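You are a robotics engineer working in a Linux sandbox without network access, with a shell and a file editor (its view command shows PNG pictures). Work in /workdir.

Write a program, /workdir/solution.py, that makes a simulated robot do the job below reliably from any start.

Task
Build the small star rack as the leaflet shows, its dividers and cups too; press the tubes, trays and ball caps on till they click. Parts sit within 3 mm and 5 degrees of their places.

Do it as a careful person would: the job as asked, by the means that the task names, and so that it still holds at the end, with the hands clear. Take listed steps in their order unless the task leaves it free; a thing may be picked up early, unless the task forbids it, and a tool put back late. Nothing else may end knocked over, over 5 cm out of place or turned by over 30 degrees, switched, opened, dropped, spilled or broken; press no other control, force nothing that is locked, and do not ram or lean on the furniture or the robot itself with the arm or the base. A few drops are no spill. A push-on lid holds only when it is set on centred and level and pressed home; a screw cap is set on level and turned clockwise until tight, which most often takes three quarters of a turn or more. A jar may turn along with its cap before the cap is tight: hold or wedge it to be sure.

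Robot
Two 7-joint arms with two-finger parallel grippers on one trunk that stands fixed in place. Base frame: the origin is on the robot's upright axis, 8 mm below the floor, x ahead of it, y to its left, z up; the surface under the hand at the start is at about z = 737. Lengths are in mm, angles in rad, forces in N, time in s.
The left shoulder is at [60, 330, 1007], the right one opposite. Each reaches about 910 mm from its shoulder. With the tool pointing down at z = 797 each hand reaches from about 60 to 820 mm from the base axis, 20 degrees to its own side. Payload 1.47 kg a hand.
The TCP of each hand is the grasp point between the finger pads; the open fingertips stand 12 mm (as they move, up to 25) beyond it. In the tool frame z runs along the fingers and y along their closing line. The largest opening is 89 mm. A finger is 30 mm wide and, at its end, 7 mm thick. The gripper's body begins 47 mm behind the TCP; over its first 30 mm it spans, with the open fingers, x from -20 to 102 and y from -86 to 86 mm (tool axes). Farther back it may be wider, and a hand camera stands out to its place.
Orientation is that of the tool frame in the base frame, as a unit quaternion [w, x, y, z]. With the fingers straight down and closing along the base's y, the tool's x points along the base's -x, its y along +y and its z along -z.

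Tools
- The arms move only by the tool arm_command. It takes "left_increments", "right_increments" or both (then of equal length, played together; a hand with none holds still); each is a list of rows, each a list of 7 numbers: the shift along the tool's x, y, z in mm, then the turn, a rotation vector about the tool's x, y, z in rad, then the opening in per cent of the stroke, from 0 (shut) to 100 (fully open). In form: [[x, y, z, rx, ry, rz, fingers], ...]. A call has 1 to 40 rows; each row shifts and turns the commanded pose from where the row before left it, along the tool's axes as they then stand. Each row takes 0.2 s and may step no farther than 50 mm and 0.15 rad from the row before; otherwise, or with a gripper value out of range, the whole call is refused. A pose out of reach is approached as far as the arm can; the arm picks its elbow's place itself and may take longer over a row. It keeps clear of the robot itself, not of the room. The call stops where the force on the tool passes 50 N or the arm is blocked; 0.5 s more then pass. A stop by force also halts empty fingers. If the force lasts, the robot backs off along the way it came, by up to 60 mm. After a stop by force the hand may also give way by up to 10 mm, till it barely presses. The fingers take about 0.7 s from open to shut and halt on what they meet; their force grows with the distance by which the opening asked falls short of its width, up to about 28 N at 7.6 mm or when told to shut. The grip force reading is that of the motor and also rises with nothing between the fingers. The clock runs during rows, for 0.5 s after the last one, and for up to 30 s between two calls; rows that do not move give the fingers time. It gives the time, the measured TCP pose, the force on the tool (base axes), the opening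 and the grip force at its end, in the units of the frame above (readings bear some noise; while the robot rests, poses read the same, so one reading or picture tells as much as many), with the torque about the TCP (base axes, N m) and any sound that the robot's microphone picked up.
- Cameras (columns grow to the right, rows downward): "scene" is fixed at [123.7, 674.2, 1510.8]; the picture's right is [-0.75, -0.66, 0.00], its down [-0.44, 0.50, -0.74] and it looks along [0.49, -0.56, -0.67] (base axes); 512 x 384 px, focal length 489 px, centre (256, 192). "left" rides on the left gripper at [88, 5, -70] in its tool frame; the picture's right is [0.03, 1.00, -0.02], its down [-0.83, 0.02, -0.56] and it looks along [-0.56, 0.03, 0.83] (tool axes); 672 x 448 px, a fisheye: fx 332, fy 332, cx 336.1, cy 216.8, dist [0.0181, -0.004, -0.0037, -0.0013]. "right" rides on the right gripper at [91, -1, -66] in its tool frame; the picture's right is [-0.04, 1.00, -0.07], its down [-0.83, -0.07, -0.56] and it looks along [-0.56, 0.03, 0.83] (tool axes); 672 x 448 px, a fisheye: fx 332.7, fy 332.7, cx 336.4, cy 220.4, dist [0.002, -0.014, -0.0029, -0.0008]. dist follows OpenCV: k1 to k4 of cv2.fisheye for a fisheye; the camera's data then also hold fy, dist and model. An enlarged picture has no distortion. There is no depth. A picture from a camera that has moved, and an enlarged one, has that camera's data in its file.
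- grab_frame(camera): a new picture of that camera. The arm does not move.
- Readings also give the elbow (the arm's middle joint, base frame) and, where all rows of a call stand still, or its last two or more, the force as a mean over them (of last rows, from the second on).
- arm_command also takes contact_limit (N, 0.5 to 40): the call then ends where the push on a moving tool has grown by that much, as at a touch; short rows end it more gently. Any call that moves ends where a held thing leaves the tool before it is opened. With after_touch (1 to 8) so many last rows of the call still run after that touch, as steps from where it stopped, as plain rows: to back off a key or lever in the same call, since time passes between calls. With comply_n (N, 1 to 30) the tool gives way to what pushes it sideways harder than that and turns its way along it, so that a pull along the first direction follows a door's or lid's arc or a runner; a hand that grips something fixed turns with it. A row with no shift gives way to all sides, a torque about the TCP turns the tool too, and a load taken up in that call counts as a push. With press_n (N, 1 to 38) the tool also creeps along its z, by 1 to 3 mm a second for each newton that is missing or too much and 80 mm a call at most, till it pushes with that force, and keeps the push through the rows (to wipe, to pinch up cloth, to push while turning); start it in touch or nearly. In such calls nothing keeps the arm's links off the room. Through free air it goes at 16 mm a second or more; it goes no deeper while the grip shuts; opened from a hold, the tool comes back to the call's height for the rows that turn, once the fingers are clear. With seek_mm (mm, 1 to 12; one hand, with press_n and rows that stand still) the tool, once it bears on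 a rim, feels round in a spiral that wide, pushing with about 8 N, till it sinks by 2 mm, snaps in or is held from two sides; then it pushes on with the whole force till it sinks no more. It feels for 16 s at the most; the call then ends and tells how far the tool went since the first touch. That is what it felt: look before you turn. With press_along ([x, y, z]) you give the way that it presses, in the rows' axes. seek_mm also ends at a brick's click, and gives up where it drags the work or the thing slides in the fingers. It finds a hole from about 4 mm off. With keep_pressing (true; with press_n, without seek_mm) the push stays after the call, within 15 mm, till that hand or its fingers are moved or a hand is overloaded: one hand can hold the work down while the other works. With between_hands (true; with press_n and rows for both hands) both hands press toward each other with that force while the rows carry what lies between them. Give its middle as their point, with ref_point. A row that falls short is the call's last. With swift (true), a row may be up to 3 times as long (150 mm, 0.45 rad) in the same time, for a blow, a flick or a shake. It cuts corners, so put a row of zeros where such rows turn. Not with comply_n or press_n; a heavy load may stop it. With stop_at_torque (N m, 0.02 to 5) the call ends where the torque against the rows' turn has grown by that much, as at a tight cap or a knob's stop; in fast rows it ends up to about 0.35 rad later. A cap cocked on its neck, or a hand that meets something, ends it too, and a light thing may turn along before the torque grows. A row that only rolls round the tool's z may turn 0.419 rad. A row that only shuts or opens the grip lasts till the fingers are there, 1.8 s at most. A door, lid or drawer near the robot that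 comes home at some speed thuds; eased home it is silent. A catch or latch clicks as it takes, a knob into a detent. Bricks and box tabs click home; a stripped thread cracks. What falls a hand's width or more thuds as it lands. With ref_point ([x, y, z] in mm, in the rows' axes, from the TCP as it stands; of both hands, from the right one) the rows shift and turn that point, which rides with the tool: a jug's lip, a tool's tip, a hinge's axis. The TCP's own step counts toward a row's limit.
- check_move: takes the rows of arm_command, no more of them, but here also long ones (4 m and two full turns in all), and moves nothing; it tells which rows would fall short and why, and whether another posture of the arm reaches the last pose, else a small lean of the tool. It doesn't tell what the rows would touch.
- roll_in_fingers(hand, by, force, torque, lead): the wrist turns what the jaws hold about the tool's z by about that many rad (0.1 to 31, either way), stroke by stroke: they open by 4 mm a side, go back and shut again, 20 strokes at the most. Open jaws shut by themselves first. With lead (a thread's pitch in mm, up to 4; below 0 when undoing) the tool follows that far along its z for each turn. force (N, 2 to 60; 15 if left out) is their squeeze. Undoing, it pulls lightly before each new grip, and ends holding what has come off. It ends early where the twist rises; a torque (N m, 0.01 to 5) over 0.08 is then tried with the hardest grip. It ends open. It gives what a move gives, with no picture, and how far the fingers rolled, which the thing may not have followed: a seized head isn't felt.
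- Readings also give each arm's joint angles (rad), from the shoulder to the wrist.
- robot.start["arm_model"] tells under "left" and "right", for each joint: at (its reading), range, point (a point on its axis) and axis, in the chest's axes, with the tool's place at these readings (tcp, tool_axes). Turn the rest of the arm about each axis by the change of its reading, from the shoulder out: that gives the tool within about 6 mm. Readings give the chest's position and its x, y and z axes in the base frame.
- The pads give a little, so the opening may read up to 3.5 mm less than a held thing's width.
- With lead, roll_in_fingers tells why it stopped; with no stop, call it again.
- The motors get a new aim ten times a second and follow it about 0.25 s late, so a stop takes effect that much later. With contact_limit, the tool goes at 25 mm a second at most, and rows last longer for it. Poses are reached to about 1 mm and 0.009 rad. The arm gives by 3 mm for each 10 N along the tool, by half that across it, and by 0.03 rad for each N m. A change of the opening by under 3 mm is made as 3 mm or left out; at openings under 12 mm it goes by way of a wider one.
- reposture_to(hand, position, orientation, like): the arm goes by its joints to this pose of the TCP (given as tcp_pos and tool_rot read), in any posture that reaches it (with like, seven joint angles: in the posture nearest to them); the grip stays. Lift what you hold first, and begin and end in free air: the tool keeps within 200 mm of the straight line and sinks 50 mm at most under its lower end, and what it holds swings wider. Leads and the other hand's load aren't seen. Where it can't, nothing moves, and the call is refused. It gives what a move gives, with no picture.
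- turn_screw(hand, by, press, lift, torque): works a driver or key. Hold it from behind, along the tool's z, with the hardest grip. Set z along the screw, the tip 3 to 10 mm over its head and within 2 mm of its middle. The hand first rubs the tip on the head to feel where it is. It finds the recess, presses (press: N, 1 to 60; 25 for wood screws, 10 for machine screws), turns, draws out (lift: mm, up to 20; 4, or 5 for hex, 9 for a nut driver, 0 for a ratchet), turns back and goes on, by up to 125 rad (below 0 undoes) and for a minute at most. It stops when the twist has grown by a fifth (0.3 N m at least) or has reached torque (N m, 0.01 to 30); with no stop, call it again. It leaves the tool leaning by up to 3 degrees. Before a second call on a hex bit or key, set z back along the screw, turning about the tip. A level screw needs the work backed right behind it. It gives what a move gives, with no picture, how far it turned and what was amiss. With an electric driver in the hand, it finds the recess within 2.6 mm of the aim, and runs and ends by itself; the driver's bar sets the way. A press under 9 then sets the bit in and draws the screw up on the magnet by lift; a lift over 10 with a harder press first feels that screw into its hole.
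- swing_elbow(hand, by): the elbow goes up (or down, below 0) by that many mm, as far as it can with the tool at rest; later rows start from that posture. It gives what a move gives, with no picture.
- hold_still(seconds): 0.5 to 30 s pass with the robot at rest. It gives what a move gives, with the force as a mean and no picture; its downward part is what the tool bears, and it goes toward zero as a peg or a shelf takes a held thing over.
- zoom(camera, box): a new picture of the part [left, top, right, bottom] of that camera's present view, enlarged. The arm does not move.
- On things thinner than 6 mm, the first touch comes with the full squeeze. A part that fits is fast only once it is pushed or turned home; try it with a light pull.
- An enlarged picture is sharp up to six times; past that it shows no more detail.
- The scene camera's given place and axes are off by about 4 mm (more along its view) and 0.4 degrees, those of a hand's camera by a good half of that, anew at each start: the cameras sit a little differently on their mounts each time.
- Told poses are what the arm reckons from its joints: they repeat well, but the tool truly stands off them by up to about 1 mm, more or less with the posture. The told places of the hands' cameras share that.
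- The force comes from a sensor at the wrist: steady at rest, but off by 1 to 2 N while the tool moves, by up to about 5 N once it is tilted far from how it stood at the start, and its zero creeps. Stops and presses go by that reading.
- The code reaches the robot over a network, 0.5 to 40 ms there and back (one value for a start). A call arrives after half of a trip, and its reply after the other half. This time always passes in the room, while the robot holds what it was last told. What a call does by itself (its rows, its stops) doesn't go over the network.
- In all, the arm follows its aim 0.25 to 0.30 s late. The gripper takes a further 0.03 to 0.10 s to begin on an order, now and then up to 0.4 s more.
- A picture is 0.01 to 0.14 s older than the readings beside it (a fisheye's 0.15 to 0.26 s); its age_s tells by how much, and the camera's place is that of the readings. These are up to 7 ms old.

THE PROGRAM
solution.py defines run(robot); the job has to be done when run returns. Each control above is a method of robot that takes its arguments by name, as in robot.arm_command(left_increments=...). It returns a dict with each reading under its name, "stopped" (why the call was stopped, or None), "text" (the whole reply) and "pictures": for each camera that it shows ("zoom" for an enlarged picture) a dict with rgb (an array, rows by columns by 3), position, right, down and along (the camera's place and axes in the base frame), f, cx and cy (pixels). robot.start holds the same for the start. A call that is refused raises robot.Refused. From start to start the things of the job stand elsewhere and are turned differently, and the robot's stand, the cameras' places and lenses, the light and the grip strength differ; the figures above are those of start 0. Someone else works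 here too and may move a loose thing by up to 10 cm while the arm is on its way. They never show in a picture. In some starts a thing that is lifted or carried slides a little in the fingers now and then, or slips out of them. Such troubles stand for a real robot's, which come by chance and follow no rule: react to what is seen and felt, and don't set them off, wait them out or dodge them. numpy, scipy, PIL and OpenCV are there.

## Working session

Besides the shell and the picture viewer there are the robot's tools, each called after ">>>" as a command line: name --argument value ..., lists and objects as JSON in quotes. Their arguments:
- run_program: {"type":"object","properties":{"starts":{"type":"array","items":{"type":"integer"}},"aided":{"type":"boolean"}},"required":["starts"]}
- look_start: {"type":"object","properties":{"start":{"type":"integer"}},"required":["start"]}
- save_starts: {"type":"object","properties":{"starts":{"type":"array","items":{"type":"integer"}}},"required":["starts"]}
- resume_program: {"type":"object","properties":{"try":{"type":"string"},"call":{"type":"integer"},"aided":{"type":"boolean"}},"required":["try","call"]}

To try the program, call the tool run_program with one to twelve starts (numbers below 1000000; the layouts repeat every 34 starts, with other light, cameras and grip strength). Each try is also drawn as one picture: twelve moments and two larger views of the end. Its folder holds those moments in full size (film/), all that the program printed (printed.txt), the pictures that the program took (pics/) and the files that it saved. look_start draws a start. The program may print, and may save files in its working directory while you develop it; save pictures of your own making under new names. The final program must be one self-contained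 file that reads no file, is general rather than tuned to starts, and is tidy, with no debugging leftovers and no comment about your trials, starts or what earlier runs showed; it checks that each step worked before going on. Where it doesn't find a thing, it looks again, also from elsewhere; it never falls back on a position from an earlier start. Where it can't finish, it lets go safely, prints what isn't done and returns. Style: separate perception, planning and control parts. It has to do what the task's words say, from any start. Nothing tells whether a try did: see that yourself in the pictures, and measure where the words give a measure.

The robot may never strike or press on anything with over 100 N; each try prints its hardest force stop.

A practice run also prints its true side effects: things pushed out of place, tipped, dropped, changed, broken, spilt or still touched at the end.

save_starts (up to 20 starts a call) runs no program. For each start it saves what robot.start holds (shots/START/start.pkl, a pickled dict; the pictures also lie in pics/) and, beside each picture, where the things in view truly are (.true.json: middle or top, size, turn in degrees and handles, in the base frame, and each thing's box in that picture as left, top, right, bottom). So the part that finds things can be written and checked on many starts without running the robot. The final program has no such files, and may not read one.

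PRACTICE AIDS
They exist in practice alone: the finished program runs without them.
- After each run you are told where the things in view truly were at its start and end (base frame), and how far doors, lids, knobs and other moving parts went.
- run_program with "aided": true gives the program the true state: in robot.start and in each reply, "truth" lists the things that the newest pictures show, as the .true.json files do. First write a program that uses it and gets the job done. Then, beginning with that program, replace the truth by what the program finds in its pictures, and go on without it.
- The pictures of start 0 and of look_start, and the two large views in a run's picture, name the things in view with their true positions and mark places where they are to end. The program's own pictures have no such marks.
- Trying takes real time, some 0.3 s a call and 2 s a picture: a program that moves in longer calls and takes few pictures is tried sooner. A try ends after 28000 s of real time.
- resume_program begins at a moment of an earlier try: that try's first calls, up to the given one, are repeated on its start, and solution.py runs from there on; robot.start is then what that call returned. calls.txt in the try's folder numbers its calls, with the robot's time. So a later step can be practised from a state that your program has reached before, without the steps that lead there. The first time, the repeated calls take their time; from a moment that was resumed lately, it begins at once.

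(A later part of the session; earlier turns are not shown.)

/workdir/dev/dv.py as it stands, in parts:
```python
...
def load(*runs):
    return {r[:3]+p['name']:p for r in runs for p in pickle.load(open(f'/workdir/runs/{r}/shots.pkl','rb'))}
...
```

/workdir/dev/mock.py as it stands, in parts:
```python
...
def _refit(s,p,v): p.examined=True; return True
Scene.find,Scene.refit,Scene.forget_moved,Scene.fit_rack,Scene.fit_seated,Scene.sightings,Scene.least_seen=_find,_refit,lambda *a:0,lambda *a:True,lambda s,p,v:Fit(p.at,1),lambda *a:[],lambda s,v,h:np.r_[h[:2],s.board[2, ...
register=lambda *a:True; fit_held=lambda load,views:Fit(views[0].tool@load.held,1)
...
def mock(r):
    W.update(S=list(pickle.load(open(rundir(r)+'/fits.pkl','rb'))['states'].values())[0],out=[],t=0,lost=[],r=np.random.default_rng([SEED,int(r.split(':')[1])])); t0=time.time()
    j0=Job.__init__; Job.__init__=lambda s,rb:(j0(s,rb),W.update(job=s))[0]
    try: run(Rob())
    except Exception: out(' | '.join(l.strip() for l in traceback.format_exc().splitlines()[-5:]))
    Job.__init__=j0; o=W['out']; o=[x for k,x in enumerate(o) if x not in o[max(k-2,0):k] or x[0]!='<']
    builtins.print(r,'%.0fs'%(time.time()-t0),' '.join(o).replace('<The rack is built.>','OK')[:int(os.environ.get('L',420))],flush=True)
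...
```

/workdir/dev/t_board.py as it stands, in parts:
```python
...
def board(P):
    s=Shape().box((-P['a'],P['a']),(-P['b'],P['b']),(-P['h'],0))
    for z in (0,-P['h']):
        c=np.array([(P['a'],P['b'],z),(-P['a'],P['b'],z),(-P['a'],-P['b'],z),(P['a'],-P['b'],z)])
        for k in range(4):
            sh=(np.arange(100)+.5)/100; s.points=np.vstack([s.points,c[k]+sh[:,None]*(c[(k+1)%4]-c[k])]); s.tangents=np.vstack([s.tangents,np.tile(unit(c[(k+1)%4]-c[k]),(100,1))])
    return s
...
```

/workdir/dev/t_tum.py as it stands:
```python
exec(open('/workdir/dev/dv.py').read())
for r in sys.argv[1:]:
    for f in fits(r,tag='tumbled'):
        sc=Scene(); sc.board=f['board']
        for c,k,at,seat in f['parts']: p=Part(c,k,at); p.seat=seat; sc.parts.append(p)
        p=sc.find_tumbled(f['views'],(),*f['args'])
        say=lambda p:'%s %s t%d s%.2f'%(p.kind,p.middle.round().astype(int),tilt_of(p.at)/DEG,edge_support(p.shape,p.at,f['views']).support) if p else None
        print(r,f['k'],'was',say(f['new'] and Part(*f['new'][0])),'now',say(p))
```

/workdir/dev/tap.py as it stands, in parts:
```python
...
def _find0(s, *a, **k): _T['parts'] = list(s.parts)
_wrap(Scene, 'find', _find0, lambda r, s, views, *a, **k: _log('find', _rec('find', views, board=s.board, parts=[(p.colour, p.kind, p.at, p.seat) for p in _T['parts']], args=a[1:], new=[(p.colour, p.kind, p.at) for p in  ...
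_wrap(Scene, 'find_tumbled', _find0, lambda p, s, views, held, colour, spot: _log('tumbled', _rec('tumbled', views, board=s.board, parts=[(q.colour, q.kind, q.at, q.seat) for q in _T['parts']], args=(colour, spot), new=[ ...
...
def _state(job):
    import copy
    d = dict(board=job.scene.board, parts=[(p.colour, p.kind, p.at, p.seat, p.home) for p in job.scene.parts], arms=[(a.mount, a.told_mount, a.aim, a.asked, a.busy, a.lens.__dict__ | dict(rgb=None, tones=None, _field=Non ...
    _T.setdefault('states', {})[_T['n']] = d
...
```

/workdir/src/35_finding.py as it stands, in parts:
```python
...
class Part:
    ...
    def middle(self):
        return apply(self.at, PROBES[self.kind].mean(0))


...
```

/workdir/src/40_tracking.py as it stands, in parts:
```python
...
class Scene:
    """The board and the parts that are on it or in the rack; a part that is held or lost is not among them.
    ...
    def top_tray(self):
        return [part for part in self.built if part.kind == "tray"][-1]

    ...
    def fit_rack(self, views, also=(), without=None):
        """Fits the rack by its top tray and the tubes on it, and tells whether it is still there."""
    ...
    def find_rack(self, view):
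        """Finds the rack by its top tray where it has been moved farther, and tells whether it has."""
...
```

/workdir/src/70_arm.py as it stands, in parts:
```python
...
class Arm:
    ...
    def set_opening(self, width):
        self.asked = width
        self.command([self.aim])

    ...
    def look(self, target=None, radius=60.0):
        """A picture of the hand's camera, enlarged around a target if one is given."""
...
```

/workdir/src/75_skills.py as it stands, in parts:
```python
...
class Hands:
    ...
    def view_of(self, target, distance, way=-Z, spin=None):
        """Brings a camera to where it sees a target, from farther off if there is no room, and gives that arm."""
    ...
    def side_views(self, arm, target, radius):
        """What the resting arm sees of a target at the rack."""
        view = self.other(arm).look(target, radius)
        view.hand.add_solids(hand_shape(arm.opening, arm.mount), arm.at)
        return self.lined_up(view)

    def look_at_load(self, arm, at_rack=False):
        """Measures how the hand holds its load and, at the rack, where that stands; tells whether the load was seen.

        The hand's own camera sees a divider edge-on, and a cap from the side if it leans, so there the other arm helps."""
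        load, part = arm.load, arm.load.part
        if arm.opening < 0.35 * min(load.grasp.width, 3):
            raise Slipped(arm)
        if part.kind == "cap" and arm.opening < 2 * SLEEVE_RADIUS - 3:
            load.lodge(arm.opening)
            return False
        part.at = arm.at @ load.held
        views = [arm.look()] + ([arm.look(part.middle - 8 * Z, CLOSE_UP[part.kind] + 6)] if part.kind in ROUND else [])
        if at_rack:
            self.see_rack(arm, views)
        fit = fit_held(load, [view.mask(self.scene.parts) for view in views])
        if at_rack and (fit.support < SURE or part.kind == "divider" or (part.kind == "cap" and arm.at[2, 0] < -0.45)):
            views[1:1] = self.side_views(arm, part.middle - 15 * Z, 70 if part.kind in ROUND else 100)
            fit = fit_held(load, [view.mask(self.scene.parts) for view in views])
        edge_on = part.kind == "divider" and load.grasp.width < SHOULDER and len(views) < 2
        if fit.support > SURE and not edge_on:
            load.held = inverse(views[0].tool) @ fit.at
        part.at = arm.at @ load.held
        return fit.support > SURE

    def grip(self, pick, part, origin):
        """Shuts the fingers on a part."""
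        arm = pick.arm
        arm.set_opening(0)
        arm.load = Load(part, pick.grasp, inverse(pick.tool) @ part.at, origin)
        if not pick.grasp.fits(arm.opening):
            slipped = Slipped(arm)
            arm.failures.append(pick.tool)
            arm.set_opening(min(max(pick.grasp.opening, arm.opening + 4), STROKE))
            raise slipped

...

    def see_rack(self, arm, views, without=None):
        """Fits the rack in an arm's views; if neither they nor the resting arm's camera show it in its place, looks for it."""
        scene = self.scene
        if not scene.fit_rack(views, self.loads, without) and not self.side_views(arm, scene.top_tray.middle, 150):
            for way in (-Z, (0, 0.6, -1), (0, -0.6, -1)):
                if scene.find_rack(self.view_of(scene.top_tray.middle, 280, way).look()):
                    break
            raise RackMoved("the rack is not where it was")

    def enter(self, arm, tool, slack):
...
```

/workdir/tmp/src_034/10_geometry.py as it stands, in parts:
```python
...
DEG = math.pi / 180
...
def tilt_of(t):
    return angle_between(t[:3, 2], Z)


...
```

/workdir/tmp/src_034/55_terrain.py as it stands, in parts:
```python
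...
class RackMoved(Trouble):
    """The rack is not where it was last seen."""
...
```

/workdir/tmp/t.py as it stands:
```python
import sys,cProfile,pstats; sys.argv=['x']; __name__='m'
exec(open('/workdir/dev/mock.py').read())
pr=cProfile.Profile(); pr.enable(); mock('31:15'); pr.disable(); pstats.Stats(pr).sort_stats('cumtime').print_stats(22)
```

```bash
cd /workdir && cat > tmp/e3.py <<'E'
import sys,re; sys.path.insert(0,'dev'); from ed import *
put(75,'see_rack','''    def see_rack(self, arm, views, without=None):
        """Fits the rack in an arm's views, and looks for it if it is not there. Behind a held tray, the other arm sees it."""
        scene, screened = self.scene, arm.load and arm.load.part.kind == "tray"
        if not scene.fit_rack(views, self.loads, without) and not (screened and self.side_views(arm, scene.top_tray.middle, 150)):
            for way in (-Z, (0, 0.6, -1), (0, -0.6, -1)):
                if scene.find_rack(self.view_of(scene.top_tray.middle, 280, way).look()):
                    break
            raise RackMoved("the rack is not where it was")
''')
sub(75,'''        """Shuts the fingers on a part."""
        arm = pick.arm
        arm.set_opening(0)
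''','''        """Shuts the fingers on a part; as they reach farther when they shut, tips on the floor shut no more than need be."""
        arm = pick.arm
        arm.set_opening(pick.grasp.width - 9 if pick.grasp.by_the_tips else 0)
''')
sub(75,'if arm.opening < 0.35 * min(load.grasp.width, 3):','if arm.opening < arm.asked + 0.35 * min(load.grasp.width, 3):')
sub('dev/mock.py',"Scene.sightings,Scene.least_seen=","Scene.sightings,Scene.rule_out=")
sub('dev/mock.py',"lambda s,v,h:np.r_[h[:2],s.board[2,3]+12]","lambda *a:0")
sub('dev/tap.py',"'%s %s t%d' % (p, p.middle.round(), tilt_of(p.at) / DEG) for p in s.parts","'%s %s t%d%s' % (p, p.middle.round(), tilt_of(p.at) / DEG, '?' * p.doubtful) for p in s.parts")
sub('dev/tap.py',"_open=None, hand","_open=None, cues=None, hand")
E
python tmp/e3.py; grep -n "by_the_tips" src/*; OMP_NUM_THREADS=1 python dev/t_tum.py 34:70 34:87 34:79 > tmp/o1 & OMP_NUM_THREADS=1 python dev/t_tum.py $(grep -l "tumbled" runs/03[01]*/log.txt runs/034*/log.txt runs/025*/log.txt | sed -E 's/runs.0?([0-9]+)_start([0-9]+).*/\1:\2/' | grep -v "34:70\|34:87\|34:79") > tmp/o2; wait; cat tmp/o1 tmp/o2 | grep -v "was None now None" | head -50
```

```text
src/60_grasps.py:13:    def by_the_tips(self):
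src/75_skills.py:219:        arm.set_opening(pick.grasp.width - 9 if pick.grasp.by_the_tips else 0)
src/75_skills.py:262:        if pick.grasp.by_the_tips and not arm.stopped:
34:70 143 was cup [458 325 763] t178 s0.47 now cup [459 324 765] t0 s0.56
34:70 146 was cup [458 325 761] t177 s0.56 now cup [459 324 765] t0 s0.68
34:70 149 was cup [458 325 761] t177 s0.48 now cup [459 324 765] t0 s0.60
34:70 152 was cup [458 325 761] t177 s0.48 now cup [459 324 765] t0 s0.63
34:70 155 was cup [458 324 761] t175 s0.44 now cup [459 324 760] t175 s0.49
34:70 157 was cup [459 324 765] t0 s0.64 now cup [459 324 765] t0 s0.63
34:87 16 was divider [499  72 749] t90 s0.77 now divider [499  72 749] t90 s0.76
34:87 93 was tray [ 737 -242  773] t4 s0.57 now tray [ 737 -242  774] t4 s0.60
34:79 86 was divider [354 -16 730] t104 s0.81 now divider [354 -16 730] t104 s0.81
30:15 4 was divider [434  39 746] t90 s0.72 now divider [434  39 746] t89 s0.71
31:12 102 was cap [ 292 -171  746] t151 s0.52 now cap [ 293 -169  746] t154 s0.52
31:12 125 was None now cap [ 541 -271  754] t155 s0.50
31:12 132 was cap [ 516 -200  755] t162 s0.74 now cap [ 516 -200  755] t162 s0.72
31:19 18 was divider [521 -68 755] t37 s0.59 now divider [522 -68 754] t42 s0.74
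31:7 46 was tube [ 383 -212  751] t89 s0.83 now tube [ 383 -212  751] t90 s0.83
34:74 83 was tray [ 612 -328  766] t4 s0.80 now tray [ 612 -328  766] t4 s0.80
25:1 93 was divider [387 136 739] t100 s0.73 now divider [387 136 739] t100 s0.73
25:15 52 was divider [589 324 754] t87 s0.79 now divider [589 324 754] t87 s0.79
25:3 9 was tray [542 -12 765] t0 s0.73 now tray [542 -12 754] t179 s0.77
```

```bash
cd /workdir && wc -l src/* && cat mk
```

```text
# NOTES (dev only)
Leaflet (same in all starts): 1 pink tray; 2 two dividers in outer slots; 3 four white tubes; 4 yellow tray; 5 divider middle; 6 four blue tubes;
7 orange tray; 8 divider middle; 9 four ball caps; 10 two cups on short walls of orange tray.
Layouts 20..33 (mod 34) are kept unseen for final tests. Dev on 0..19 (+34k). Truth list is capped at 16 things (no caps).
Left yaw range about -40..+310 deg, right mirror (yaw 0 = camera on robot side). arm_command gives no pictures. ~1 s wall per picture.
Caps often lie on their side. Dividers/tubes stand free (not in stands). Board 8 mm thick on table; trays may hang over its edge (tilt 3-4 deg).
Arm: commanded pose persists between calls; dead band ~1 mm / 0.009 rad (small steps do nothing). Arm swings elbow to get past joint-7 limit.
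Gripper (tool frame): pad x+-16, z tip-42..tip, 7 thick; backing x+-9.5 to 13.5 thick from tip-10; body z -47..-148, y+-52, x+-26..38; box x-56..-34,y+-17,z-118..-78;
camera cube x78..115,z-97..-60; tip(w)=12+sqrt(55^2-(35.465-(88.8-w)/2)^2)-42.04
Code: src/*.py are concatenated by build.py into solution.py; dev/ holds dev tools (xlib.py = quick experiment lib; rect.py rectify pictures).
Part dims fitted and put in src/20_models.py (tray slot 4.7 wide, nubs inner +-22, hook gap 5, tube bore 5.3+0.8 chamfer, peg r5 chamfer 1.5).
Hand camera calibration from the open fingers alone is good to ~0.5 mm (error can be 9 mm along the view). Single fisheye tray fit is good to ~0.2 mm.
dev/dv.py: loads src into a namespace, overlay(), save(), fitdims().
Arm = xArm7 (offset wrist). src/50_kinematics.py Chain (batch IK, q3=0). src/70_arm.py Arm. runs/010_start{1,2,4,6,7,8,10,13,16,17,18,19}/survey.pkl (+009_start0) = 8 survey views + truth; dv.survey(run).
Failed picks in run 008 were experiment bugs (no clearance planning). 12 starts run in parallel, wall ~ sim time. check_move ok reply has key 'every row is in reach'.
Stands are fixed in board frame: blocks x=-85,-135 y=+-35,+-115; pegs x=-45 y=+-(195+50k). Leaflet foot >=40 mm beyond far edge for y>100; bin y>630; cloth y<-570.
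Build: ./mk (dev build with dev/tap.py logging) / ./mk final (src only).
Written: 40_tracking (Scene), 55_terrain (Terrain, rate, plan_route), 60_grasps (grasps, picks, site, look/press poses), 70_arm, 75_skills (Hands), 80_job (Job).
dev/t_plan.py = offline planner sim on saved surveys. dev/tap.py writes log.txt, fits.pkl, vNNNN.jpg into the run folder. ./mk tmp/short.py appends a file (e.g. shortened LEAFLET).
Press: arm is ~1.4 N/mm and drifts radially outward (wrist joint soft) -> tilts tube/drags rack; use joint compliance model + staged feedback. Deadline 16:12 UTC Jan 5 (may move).
dev/ed.py: sub(filenum,a,b), put(filenum,defname,newtext). ./mkres RUN START CALL [extra.py] builds a resume program from saved job state (call numbers of '== STEP' lines).
   245 src/10_geometry.py
   207 src/20_models.py
   240 src/30_fitting.py
   295 src/35_finding.py
    76 src/38_tumbled.py
   232 src/40_tracking.py
   108 src/50_kinematics.py
   193 src/55_terrain.py
   518 src/60_grasps.py
   168 src/70_arm.py
   458 src/75_skills.py
   205 src/80_job.py
  2945 total
#!/bin/bash
cd /workdir
if [ "$1" = final ]; then cat src/*.py | sed -e :a -e '/^\n*$/{$d;N;ba' -e '}' > solution.py; else cat src/*.py dev/tap.py $1 > solution.py; fi
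python -m py_compile solution.py
```

```bash
cd /workdir && cat src/38_tumbled.py
```

```text
# ======================================================================================
# PERCEPTION: parts that have fallen, and may lie or lean in any way
# ======================================================================================

def sphere_of_directions(count):
    heights, angles = 1 - (2 * np.arange(count) + 1) / count, np.arange(count) * 2.399963
    return np.c_[np.sqrt(1 - heights ** 2)[:, None] * np.c_[np.cos(angles), np.sin(angles)], heights]


def fit_cap(at, views, axes, reaches, doubt):
    """Fits a cap in any attitude: first its ball, within some reaches along some axes, then the way its sleeve points.

    The sleeve may be hidden behind the ball, so it keeps the way of the guess unless the edges outweigh a doubt."""
    shape, ball, frame = SHAPES["cap"], Shape().ball(0 * Z, BALL_RADIUS), pose(apply(at, BALL), axes)
    for shifts in reaches:
        frame = search_pose(ball, frame, views, frame, shifts, (0, 0, 0), 0.9)
    sizes = np.max(reaches, 0) / 2 + 0.3
    frame = refine_pose(ball, frame, views, Freedom(frame, sizes, (0, 0, 0))).at

    def merit(fit):
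        return (fit.support - 0.5) * fit.count - doubt * angle_between(fit.at[:3, 2], at[:3, 2]) ** 0.7

    fits = [edge_support(shape, pose(frame[:3, 3], swing(Z, up)) @ pose(-BALL), views[-1:], tolerance=1.0)
            for up in (at[:3, 2], *sphere_of_directions(400))]
    free = Freedom(frame, np.minimum(sizes, 1.5), (6, 6, 6))
    return max((refine_pose(shape, fit.at, views, free) for fit in fits[:1] + sorted(fits, key=merit)[-8:]), key=merit)


def agreement(silhouettes, points):
    """How much the views speak for a part at each point; one view that sees nothing there outweighs the rest."""
    votes = np.array([silhouette.votes_on(points) for silhouette in silhouettes])
    board = silhouettes[0].board
    sunk = points[..., 2] < board[2, 3] - 2 - BOARD_THICKNESS * (off_board(board, points) > 0)
    return np.where(sunk, -1, np.maximum(votes, 0).mean(0) + 0.6 * np.minimum(votes.min(0), 0))


def climb(score, poses, radius):
    """Improves each of many poses by random steps that grow smaller; gives the poses, the best first."""
    random, rows = np.random.default_rng(0), np.arange(len(poses))
    for size in np.geomspace(3 + radius / 10, 0.7, 16):
        moves = np.tile(np.eye(4), (len(poses), 14, 1, 1))
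        moves[:, 1:8, :3, 3] = random.normal(0, size, (len(poses), 7, 3))
        moves[:, 6:, :3, :3] = Rotation.from_rotvec(random.normal(0, size / radius, (8 * len(poses), 3))).as_matrix().reshape(-1, 8, 3, 3)
        tries = poses[:, None] @ moves
        poses = tries[rows, score(tries.reshape(-1, 4, 4)).reshape(len(poses), -1).argmax(1)]
    return poses[np.argsort(-score(poses))]


def fit_tumbled(kind, silhouettes, spot):
    """Fits a part in any attitude near a spot: first into its silhouettes, then to the edges of the same views."""
    views, shape, hull = [silhouette.view for silhouette in silhouettes], SHAPES[kind], HULLS[kind]
    points = np.random.default_rng(0).permutation(SKINS[kind])[:140]
    middle, radius = points.mean(0), length(hull - hull.mean(0)).max()
    cells = spot + grid(*[np.linspace(-1, 1, 41) * (radius + 35)] * 3).reshape(41, 41, 41, 3)
    filled = ndimage.gaussian_filter(np.maximum(agreement(silhouettes, cells), 0), 1)
    if filled.max() < 0.15:
        return Fit(pose(spot))
    labels = ndimage.label(filled > 0.6 * filled.max())[0]
    centre = cells[labels == labels.flat[filled.argmax()]].mean(0)

    def score(poses):
        return agreement(silhouettes, apply_each(poses, points - middle)).mean(1)

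    poses = np.array([pose(centre, swing(Z, up)) for up in sphere_of_directions(150)])
    poses = (poses[:, None] @ spins(1 if kind in ROUND else 16)).reshape(-1, 4, 4)
    rests = [shifted(spins(24) @ pose(axes=rest[:3, :3]), centre) for rest, _ in RESTS[kind]]
    guesses = [climb(score, rest[np.argsort(-score(rest))[:4]], radius)[0] @ pose(-middle) for rest in rests]
    for at in climb(score, poses[np.argsort(-score(poses))[:40 if kind in ROUND else 120]], radius) @ pose(-middle):
        if len(guesses) < 16 and all(offset_between(kind, at, other) > 0.25 * radius for other in guesses):
            guesses.append(at)
    fits = [refine_pose(shape, at, views, Freedom(at @ pose(middle), (3, 3, 3), (8, 8, 8 * (kind not in ROUND))), None, (3, 2, 1.4, 0.9), 250)
            for at in guesses]
    merits = [fit.support for fit in fits] + 0.5 * score(np.array([fit.at for fit in fits]) @ pose(middle))
    return fits[merits.argmax()]
```

```bash
cd /workdir && cat src/40_tracking.py && cat dev/t_tum.py
```

```text
# ======================================================================================
# PERCEPTION: what is known of the table, and keeping it up to date
# ======================================================================================

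# The support of a fit that tells that a part is there, and of one that leaves no doubt about how it lies.
SURE, CLEAR = 0.42, 0.68
# How far (mm) any point of a part may seem to be from its place in the rack, with the errors of the pictures.
SEATED = 4.5
SEARCH_SPOTS = grid(steps(220, 20), steps(500, 20), [12])


def fit_held(load, views):
    """Fits a part between the fingers, where it may have slid or turned; the pose is in the base frame."""
    shape, tool = load.part.shape, views[0].tool
    at, pads = tool @ load.held, tool @ pose(load.grasp.pad)
    best = Fit(at)
    for shift, swivel, step in ((3, 4, 0.7), (12, 24, 1.3)):
        if load.part.kind == "cap":
            fit = fit_cap(at, views, tool[:3, :3], [(shift, 2 * (load.grasp.width > 2 * BALL_RADIUS), shift)], 20.0)
        else:
            guess = search_pose(shape, at, views, pads, (shift, 0, shift), (0, swivel, 0), step)
            guess = search_pose(shape, guess, views, pads, (0, 0, 0), (2 * (load.part.kind != "tube"), 0, 0), 0.7)
            free = Freedom(pads, (shift / 2, 0.3, shift / 2), (1.5, swivel / 2, 1))
            fit = refine_pose(shape, guess, views, free, at, (1.4, 0.9, 0.6, 0.4))
        if fit.support > best.support + 0.03:
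            best = fit
        if best.support > 0.7:
            break
    if load.part.kind == "divider":
        flipped = edge_support(shape, best.at @ pose(Z * SHOULDER, turn(X * math.pi)), views)
        best = flipped if flipped.support > best.support + 0.06 else best
    return best


class Scene:
    """The board and the parts that are on it or in the rack; a part that is held or lost is not among them.

    odds tells, for each sort, how likely a lost one is at each search spot; mirages are what only seemed to be parts."""

    def __init__(self):
        self.board, self.parts, self.mirages = level_pose(505, 0, BOARD_GUESS), [], []
        self.odds = {sort: np.ones(len(SEARCH_SPOTS)) for sort in KIT}

    @property
    def built(self):
        return [part for part in self.parts if part.seat is not None]

    @property
    def loose(self):
        return [part for part in self.parts if part.seat is None]

    @property
    def rack(self):
        return self.built[0].at @ inverse(self.built[0].seat)

    @property
    def top_tray(self):
        return [part for part in self.built if part.kind == "tray"][-1]

    def others(self, part):
        return [other for other in self.parts if other is not part]

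    def bears(self, part):
        """Whether a loose part lies on or in the rack."""
        if not self.built:
            return False
        hull = apply(inverse(self.rack) @ part.at, HULLS[part.kind])
        return hull[:, 2].min() > PEG and (np.abs(hull.mean(0)[:2]) < POSTS[0] + 30).all()

    def move_rack(self, rack):
        for part in self.built:
            part.at = rack @ part.seat

    def missing(self, held=()):
        """How many of each colour and kind are not accounted for."""
        known = [part.sort for part in self.parts + list(held)]
        return {sort: count - known.count(sort) for sort, count in KIT.items() if known.count(sort) < count}

    def floors(self, cells, in_trays=True):
        """Where a part may rest, as heights, each with the cells that it covers: board, table and the trays' insides."""
        trays = [(tray.at[2, 3] + FLOOR_TOP, (np.abs((cells - tray.at[:2, 3]) @ tray.at[:2, :2]) < POSTS[0] - 5).all(-1))
                 for tray in self.parts if in_trays and tray.kind == "tray"]
        local, top = (cells - self.board[:2, 3]) @ self.board[:2, :2], self.board[2, 3]
        outside, bare = off_board(self.board, cells), ~np.any([covers for _, covers in trays], 0)
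        return [(top, bare & (outside < 4)), (top - BOARD_THICKNESS, bare & (outside > 0) & on_bare_table(local))] + trays

    def find(self, views, held=(), middle=None, half=(310, 560)):
        """Adds the missing parts that some views show, within a window."""
        overhead = Overhead(views, self.board, self.board[:2, 3] if middle is None else middle[:2], half)
        for (colour, kind), count in self.missing(held).items():
            floors = self.floors(overhead.cells, middle is not None and kind != "tray")
            self.parts += find_parts(overhead, colour, kind, count, self.parts, floors, self.mirages)

    def level_board(self):
        """Takes the board's height from the parts that stand on it, which tell it better than its rim."""
        feet = [part.at[2, 3] for part in self.loose if part.kind != "tray" and tilt_of(part.at) < 0.1]
        feet = [foot for foot in feet if abs(foot - self.board[2, 3]) < 4]
        if len(feet) > 3:
            self.board = shifted(self.board, Z * (np.median(feet) - self.board[2, 3]))

    def expect(self, part, place):
        """Notes near what place to look for a part that goes missing."""
        self.odds[part.sort] = np.exp(-length((apply(self.board, SEARCH_SPOTS) - place)[:, :2]) / 130)

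    def forget(self, part):
        """Takes a part off the list, as it is not where it seemed to be."""
        self.parts.remove(part)
        if off_board(self.board, part.middle) > 15:
            self.mirages.append(part)
        if not part.doubtful:
            self.expect(part, part.middle)

    def rule_out(self, view, target):
        """Lowers the odds where a view shows the table, and a little round what it was meant to show."""
        spots = apply(self.board, SEARCH_SPOTS)
        seen = trust(view, spots, view.project(spots)) * ~view.mask(self.parts).blockers.hides(spots, view.eye)
        for odds in self.odds.values():
            odds /= 1 + 4 * seen + 0.7 * (length((spots - target)[:, :2]) < 90)

    def likeliest_spot(self, sorts):
        """Where to look next for lost parts of some sorts."""
        spots, odds = apply(self.board, SEARCH_SPOTS), sum(self.odds[sort] for sort in sorts)
        for part in self.parts:
            odds[part.shape.distance(apply(inverse(part.at), spots)) < 8] = 0
        return spots[ndimage.uniform_filter(odds.reshape(23, -1), 5, mode="constant").argmax()]

    def come_to_rest(self, kind, at, sight=Z):
        """A pose set right: levelled if it is nearly a usual one, and on a floor if one is near along a line of sight."""
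        middle = apply(at, PROBES[kind].mean(0))
        ups = [(at @ move)[:3, :3] @ rest[2, :3] for rest, _ in RESTS[kind] for move in SYMMETRIES[kind]]
        level = pose(middle, swing(max(ups, key=lambda up: up[2]), Z)) @ shifted(at, -middle)
        rest = level if offset_between(kind, level, at) < 3.5 else at
        skin = apply(rest, SKINS[kind])
        outside = off_board(self.board, skin)
        bounds = [np.max(self.board[2, 3] - BOARD_THICKNESS * (outside > doubt) - skin[:, 2]) for doubt in (-4, 4)]
        in_trays = [height - skin[:, 2].min() for height, covers in self.floors(middle[:2])[2:] if covers]
        gap = min([np.clip(0, *bounds)] + in_trays, key=abs)
        return shifted(rest, sight * gap / sight[2]) if abs(gap) < (7.5 if kind == "cap" else 3.5 * (rest is level)) else at

    def sightings(self, view, held):
        """The colours of missing parts that a view shows, each with its spot."""
        return [(colour, spot) for colour, kind in self.missing(held)
                for spot in Silhouette(view, self.board, colour, self.parts).patches(LEAST_AREA[kind])[:2]]

    def find_tumbled(self, views, held, colour, spot):
        """Adds the missing part of a colour that views from several sides show at a spot, and gives it, or None."""
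        silhouettes = [Silhouette(view, self.board, colour, self.parts) for view in views]
        fits = {kind: fit_tumbled(kind, silhouettes, spot) for other, kind in self.missing(held) if other == colour}
        kind = max(fits, key=lambda kind: fits[kind].support)
        part = Part(colour, kind, self.come_to_rest(kind, fits[kind].at))
        if fits[kind].support < SURE or fits[kind].count < 60 or contrast(silhouettes, part) < 0:
            return None
        part.studied = True
        self.parts.append(part)
        return part

    def refit(self, part, view):
        """Fits a loose part again in a close view, and tells whether it is there as it was thought to be."""
        views = [view.mask(self.others(part))]
        if part.kind == "cap":
            fit = fit_cap(part.at, views, swing(Z, part.middle - view.eye), [(20, 20, 0), (2, 2, 16)], 1.5)
            fit.at = self.come_to_rest(part.kind, fit.at, view.eye - part.middle)
        else:
            fit = fit_resting(part.kind, part.at, views, 6, not part.studied)
        if part.studied and fit.support < CLEAR:
            fit = refine_pose(part.shape, fit.at, views, Freedom(pose(part.middle), (2, 2, 1), (3, 3, 3)))
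        if fit.support < (SURE + 0.1 if part.studied else CLEAR) or fit.count < 30:
            return False
        part.at, part.examined = fit.at, True
        return True

    def stands_out(self, part, view):
        return contrast([Silhouette(view, self.board, part.colour, self.others(part))], part) > 0.05

    def forget_moved(self, view, target):
        """Drops the loose parts near a target that a view should show, and does not."""
        for part in self.loose:
            if part is not target and length(part.middle - target.middle) < 220:
                view.mask(self.others(part))
                before = edge_support(part.shape, part.at, [view])
                points = apply(part.at, PROBES[part.kind])
                in_sight = view.holds(view.project(points), 20) & ~view.blockers.hides(points, view.eye, 2.0)
                if in_sight.mean() > 0.7 and before.support < 0.33 and view.scale(part.middle) > 1.1:
                    if fit_resting(part.kind, part.at, [view], 5, False).support < 0.33:
                        self.forget(part)

    def fit_rack(self, views, also=(), without=None):
        """Fits the rack by its top tray and the tubes on it, and tells whether it is still there."""
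        built = [part for part in self.built if part is not without]
        level = max(part.seat[2, 3] for part in built if part.kind == "tray")
        shape, top = Shape(), [part for part in built if part.kind in ("tray", "tube") and part.seat[2, 3] > level - 1]
        for part in top:
            shape.add(part.shape, part.seat)
        for view in views:
            view.mask([part for part in self.parts if part not in top] + list(also))
        middle = apply(self.rack, Z * (level + RIM))
        frame = level_pose(*middle, yaw_of(self.rack))
        rack = frame @ pose(-Z * (level + RIM))
        for shift, yaw, step in ((3, 1.5, 0.8), (14, 8, 1.8)):
            guess = search_pose(shape, rack, views, frame, (shift, shift, 0), (0, 0, yaw), step)
            guess = search_pose(shape, guess, views, frame, (2, 2, 3), (0, 0, 0), 0.8)
            fit = refine_pose(shape, guess, views, Freedom(frame, (shift, shift, 1.5), (0.3, 0.3, yaw)), rack)
            if fit.support > SURE + 0.1:
                break
        if fit.support > SURE:
            self.move_rack(fit.at)
        return fit.support > SURE

    def find_rack(self, view):
        """Finds the rack by its top tray where it has been moved farther, and tells whether it has."""
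        tray = self.top_tray
        overhead = Overhead([view], self.board, tray.middle[:2], (260, 260))
        found = find_parts(overhead, tray.colour, "tray", 1, self.loose, [(tray.at[2, 3], True)])
        if found:
            self.move_rack(nearest_like("tray", found[0].at, tray.at) @ inverse(tray.seat))
        return bool(found)

    def fit_seated(self, part, views):
        """Fits a part that should be at its seat, apart from the rest of the rack."""
        for view in views:
            view.mask(self.others(part))
        frame = part.at @ pose(Z * {"cup": HOOK_UNDERSIDE, "tray": PEG}.get(part.kind, 0))
        round_ = part.kind in ROUND
        guess = search_pose(part.shape, shifted(part.at, Z * 3), views, frame, (0, 0, 6), (3, 3, 0), 0.7)
        free = Freedom(frame, (0.4, 0.4, 4) if round_ else (1, 1, 4), (1.5, 1.5, 0) if round_ else (2, 2, 1))
        return refine_pose(part.shape, guess, views, free, part.at, (1.4, 0.9, 0.6, 0.4))

    def is_seated(self, part, views):
        fit = self.fit_seated(part, views)
        return fit.support > 0.55 and offset_between(part.kind, part.at, fit.at) < SEATED


exec(open('/workdir/dev/dv.py').read())
for r in sys.argv[1:]:
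    for f in fits(r,tag='tumbled'):
        sc=Scene(); sc.board=f['board']
        for c,k,at,seat in f['parts']: p=Part(c,k,at); p.seat=seat; sc.parts.append(p)
        p=sc.find_tumbled(f['views'],(),*f['args'])
        say=lambda p:'%s %s t%d s%.2f'%(p.kind,p.middle.round().astype(int),tilt_of(p.at)/DEG,edge_support(p.shape,p.at,f['views']).support) if p else None
        print(r,f['k'],'was',say(f['new'] and Part(*f['new'][0])),'now',say(p))
```

```bash
cd /workdir && cat src/20_models.py
```

```text
# ======================================================================================
# MODELS: the kit and the hand. A part's origin is the middle of its foot, its z points up.
# ======================================================================================

POSTS = np.array([(88.0, 60.0), (-88.0, 60.0), (-88.0, -60.0), (88.0, -60.0)])
PEG, FLOOR_TOP, RIM, TRAY_HEIGHT = 12.0, 16.0, 48.0, 60.0
SLOT_PITCH, RIB_TOP = 40.0, 44.0
TUBE_LENGTH, TUBE_RADIUS = 70.0, 8.0
TIER = RIM + TUBE_LENGTH - PEG
BALL_HEIGHT, BALL_RADIUS, SLEEVE_RADIUS = 17.5, 10.5, 8.35
BALL = Z * BALL_HEIGHT
SHOULDER, DIVIDER_HEIGHT = 30, 43.0
CUP_HEIGHT, HOOK_GAP_X, HOOK_UNDERSIDE, HOOK_LIP = 46.0, -21.5, 43.0, 31.0
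BOARD_HALF, BOARD_THICKNESS, BOARD_GUESS = np.array((175.0, 400.0)), 8.0, 737.0
STROKE = 88.8


def star(centre, across, up, outer, inner):
    return [centre + (inner if k % 2 else outer) * (math.sin(k * math.pi / 5) * across + math.cos(k * math.pi / 5) * up)
            for k in range(10)]


def rounded_rectangle(a, b, radius, centre=(0, 0, 0), first=X, second=Y):
    """Corners of a rounded rectangle with half sides a and b, starting on the side of +first."""
    corners = []
    for k, (u, v) in enumerate(((1, 1), (-1, 1), (-1, -1), (1, -1))):
        for angle in np.linspace(k, k + 1, 4) * math.pi / 2:
            corners.append(centre + (u * (a - radius) + radius * math.cos(angle)) * first
                           + (v * (b - radius) + radius * math.sin(angle)) * second)
    return corners


def tray_shape():
    shape = Shape().box((-88, 88), (-60, 60), (PEG, FLOOR_TOP))
    for x, y in POSTS:
        shape.rod(x, y, (PEG, RIM), 8).rod(x, y, (RIM, 58.5), 5).rod(x, y, (1.5, PEG), 5).rod(x, y, (0, TRAY_HEIGHT), 3.5, False)
        for z, radius in ((1.5, 5), (PEG, 8), (RIM, 8), (58.5, 5), (TRAY_HEIGHT, 3.5)):
            shape.ring(x, y, z, radius)
    for side in (-1, 1):
        shape.box((-88, 88), (side * 58.5, side * 61.5), (PEG, RIM)).box((side * 86.5, side * 89.5), (-60, 60), (PEG, RIM))
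        for out, z in ((-1.5, FLOOR_TOP), (-1.5, RIM), (1.5, RIM), (1.5, PEG)):
            shape.edge([(-80, side * (60 + out), z), (80, side * (60 + out), z)])
            shape.edge([(side * (88 + out), -52, z), (side * (88 + out), 52, z)])
        for out in (-1.5, 1.5):
            for x in (-60, -20, 20, 60):
                shape.edge(star(np.array((x, side * (60 + out), 32)), X, Z, 7.7, 3.3), True, 2.5)
            for y in (-33, 0, 33):
                shape.edge(star(np.array((side * (88 + out), y, 32)), Y, Z, 7.7, 3.3), True, 2.5)
        for x in (-SLOT_PITCH, 0, SLOT_PITCH):
            shape.box((x - 4.9, x + 4.9), (side * 53.5, side * 58.5), (FLOOR_TOP, RIB_TOP))
        for y in (-24.5, 24.5):
            shape.box((side * 86.5, side * 89.5), (y - 2.5, y + 2.5), (RIM, RIM + 4))
    for row in range(6):
        for column in range(7 - row % 2):
            centre = np.array((20 * (column - 3 + row % 2 / 2), 17.5 * (row - 2.5), FLOOR_TOP))
            shape.edge(star(centre, X, Y, 5.2, 2.0), True, 1.8)
    return shape


def tube_shape():
    shape = Shape().rod(0, 0, (0, TUBE_LENGTH), TUBE_RADIUS)
    for z in (0, TUBE_LENGTH):
        shape.ring(0, 0, z, TUBE_RADIUS, 50).ring(0, 0, z, 6.1, 24).ring(0, 0, z + (0.1 if z == 0 else -0.1), 5.5, 16)
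    return shape


def cap_shape():
    shape = Shape().rod(0, 0, (0, 12), SLEEVE_RADIUS).ball((0, 0, BALL_HEIGHT), BALL_RADIUS)
    return shape.ring(0, 0, 0, SLEEVE_RADIUS, 50).ring(0, 0, 0, 6.1, 24)


def divider_shape():
    half = [(56.5, 0), (57.9, 2), (57.9, 30), (20, 30), (15, DIVIDER_HEIGHT)]
    contour = half + [(-y, z) for y, z in half[::-1]]
    shape = Shape().box((-1.55, 1.55), (-57.9, 57.9), (0, 30)).box((-1.55, 1.55), (-15, 15), (30, DIVIDER_HEIGHT))
    shape.box((-1.55, 1.55), (-17.5, 17.5), (30, 36.5))
    for x in (-1.55, 1.55):
        shape.edge([(x, y, z) for y, z in contour], True)
    for y, z in contour:
        shape.edge([(-1.55, y, z), (1.55, y, z)])
    return shape


def cup_shape():
    """The hook is on the side of -x."""
    shape = Shape().box((-17.2, 17.2), (-26.3, 26.3), (0, 2))
    shape.edge(rounded_rectangle(19, 28, 5, Z * 45.3), True).edge(rounded_rectangle(17.2, 26.3, 3.5, Z * 45.5), True)
    shape.edge(rounded_rectangle(19, 28, 5, Z * 1.2), True)
    for side in (-1, 1):
        shape.box((side * 17.2, side * 19), (-24, 24), (1.2, 45.5)).box((-15, 15), (side * 26.3, side * 28), (1.2, 45.5))
        shape.edge([(-24, side * 20, HOOK_LIP), (-24, side * 20, HOOK_UNDERSIDE), (-19.5, side * 20, HOOK_UNDERSIDE)])
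        for end in (-1, 1):
            shape.solid((side * 16.8, end * 25.8, 23.35), (0.9, 2.6, 22.15), axes=turn(Z * side * end * math.pi / 4))
    shape.box((-26.6, -19), (-20, 20), (HOOK_UNDERSIDE, 45.5)).box((-26, -24), (-20, 20), (HOOK_LIP, HOOK_UNDERSIDE))
    shape.edge([(-20, -20, 45.5), (-26.6, -20, 45.5), (-26.6, 20, 45.5), (-20, 20, 45.5)])
    return shape.edge([(-26, -20, 43), (-26, -20, HOOK_LIP), (-26, 20, HOOK_LIP), (-26, 20, 43)])


def board_shape():
    """The board that the kit lies on; its origin is the middle of its top."""
    a, b = BOARD_HALF
    shape = Shape().box((-a, a), (-b, b), (-BOARD_THICKNESS, 0))
    return shape.edge([(a, b, 0), (-a, b, 0), (-a, -b, 0), (a, -b, 0)], True, 5.0)


def stands_shape():
    """The small blocks and pegs that are fixed to the board."""
    shape = Shape()
    for x, y in itertools.product((-85, -135), (-115, -35, 35, 115)):
        shape.box((x - 10, x + 10), (y - 7, y + 7), (0, 13))
    for side, y in itertools.product((-1, 1), (195, 245, 295, 345)):
        shape.rod(-45, side * y, (0, 13), 6, False)
    return shape


SHAPES = {"tray": tray_shape(), "tube": tube_shape(), "cap": cap_shape(), "divider": divider_shape(), "cup": cup_shape()}
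BOARD, STANDS = board_shape(), stands_shape()
SKINS = {kind: shape.skin(1.0) for kind, shape in SHAPES.items()}
HULLS = {kind: shape.skin(9.0) for kind, shape in SHAPES.items()}
ROUND = ("tube", "cap")
# The moves that bring each kind onto itself.
SYMMETRIES = {"tray": spins(2), "divider": spins(2), "cup": spins(1), "cap": spins(24),
              "tube": np.concatenate([spins(24), pose(Z * TUBE_LENGTH, turn(Y * math.pi)) @ spins(24)])}


def nearest_like(kind, goal, at):
    """Of the poses in which a part looks as it does at a goal, the one nearest to a given pose."""
    goal = max(goal @ SYMMETRIES[kind], key=lambda other: np.sum(other[:3, :3] * at[:3, :3]))
    return pose(goal[:3, 3], swing(at[:3, 2], goal[:3, 2]) @ at[:3, :3]) if kind in ROUND else goal


def offset_between(kind, a, b):
    """How far the most displaced point of a part is apart in two poses."""
    return length(apply(nearest_like(kind, a, b), HULLS[kind]) - apply(b, HULLS[kind])).max()


class Step:
    """A step of the leaflet: parts of one colour and kind, and their seats in the frame of the base tray."""

    def __init__(self, colour, kind, tier, seats):
        self.colour, self.kind, self.tier = colour, kind, tier
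        self.seats = [shifted(seat, Z * tier * TIER) for seat in seats]

    def takes(self, part):
        return part.sort == (self.colour, self.kind)


ON_POSTS = [pose((x, y, RIM)) for x, y in POSTS]
IN_OUTER_SLOTS = [pose((x, 0, FLOOR_TOP)) for x in (-SLOT_PITCH, SLOT_PITCH)]
IN_MIDDLE_SLOT = [pose(Z * FLOOR_TOP)]
ON_SHORT_WALLS = [level_pose(0, 0, 0, yaw) @ pose((POSTS[0, 0] - HOOK_GAP_X, 0, RIM - HOOK_UNDERSIDE)) for yaw in (0, math.pi)]
LEAFLET = [
    Step("pink", "tray", 0, [pose()]),
    Step("purple", "divider", 0, IN_OUTER_SLOTS),
    Step("white", "tube", 0, ON_POSTS),
    Step("yellow", "tray", 1, [pose()]),
    Step("purple", "divider", 1, IN_MIDDLE_SLOT),
    Step("blue", "tube", 1, ON_POSTS),
    Step("orange", "tray", 2, [pose()]),
    Step("purple", "divider", 2, IN_MIDDLE_SLOT),
    Step("white", "cap", 2, ON_POSTS),
    Step("purple", "cup", 2, ON_SHORT_WALLS),
]
# What the kit holds, with the parts that are easiest to tell apart first.
KIT = {("pink", "tray"): 1, ("yellow", "tray"): 1, ("orange", "tray"): 1, ("purple", "cup"): 2,
       ("blue", "tube"): 4, ("white", "tube"): 4, ("purple", "divider"): 4, ("white", "cap"): 4}


def fingertip(opening):
    """How far the fingertips stand beyond the TCP at an opening; they swing on 55 mm links."""
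    return math.sqrt(55 ** 2 - (35.47 - (STROKE - opening) / 2) ** 2) - 30.04


def finger_shape(opening):
    """Both finger plates with their pads, in the tool frame."""
    shape, tip = Shape(), fingertip(opening)
    for side in (-1, 1):
        face, inner, outer = (side * (opening / 2 + depth) for depth in (0.0, 2.0, 7.0))
        shape.edge(rounded_rectangle(14.55, 20.4, 2.9, np.array((0, face, tip - 21.8)), X, Z), True)
        shape.box((-14.5, 14.5), (face, inner), (tip - 39.3, tip - 4.3)).box((-11.6, 11.6), (face, inner), (tip - 42.2, tip - 1.4))
        for y in (inner, outer):
            nose = rounded_rectangle(15.9, 21, 4, np.array((0, y, tip - 21)), X, Z)[:8]
            shape.edge([(15.9, y, tip - 40)] + nose + [(-15.9, y, tip - 40)])
        shape.box((-15.9, 15.9), (inner, outer), (tip - 42, tip - 4)).box((-11.9, 11.9), (inner, outer), (tip - 4, tip))
        shape.box((-9.5, 9.5), (outer, side * (opening / 2 + 13.5)), (tip - 44, tip - 10))
        shape.flanks.append((np.array((11.9, inner, tip - 4)), np.array((11.9, outer, tip - 4)), 4.0))
    return shape


def hand_shape(opening, mount=None):
    """The hand as solids in the tool frame; with the pose of its camera there, that camera too."""
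    shape, tip = finger_shape(opening), fingertip(opening)
    elbow = np.array((44 + 0.42 * opening, -43 - 0.25 * opening))
    for side in (-1, 1):
        knuckle = np.array((opening / 2 + 11, tip - 44))
        span = elbow - knuckle
        centre = (knuckle + elbow) / 2
        shape.solid((0, side * centre[0], centre[1]), (14, length(span) / 2 + 9, 10),
                    axes=turn(X * side * math.atan2(span[1], span[0])))
    shape.box((-27, 27), (-52, 52), (-80, -47)).box((-35, 35), (-52, 52), (-148, -80)).box((-57, -34), (-18, 18), (-119, -77))
    shape.rod(0, 0, (-185, -148), 42, False).box((-12, 12), (-54, 54), (-175, -152))
    if mount is not None:
        shape.solid(apply(mount, (0, 0, -14)), (13, 13, 12), axes=mount[:3, :3])
        shape.solid((60, mount[1, 3], -103), (34, 6, 6), axes=turn(Y * -32 * DEG))
    return shape
```

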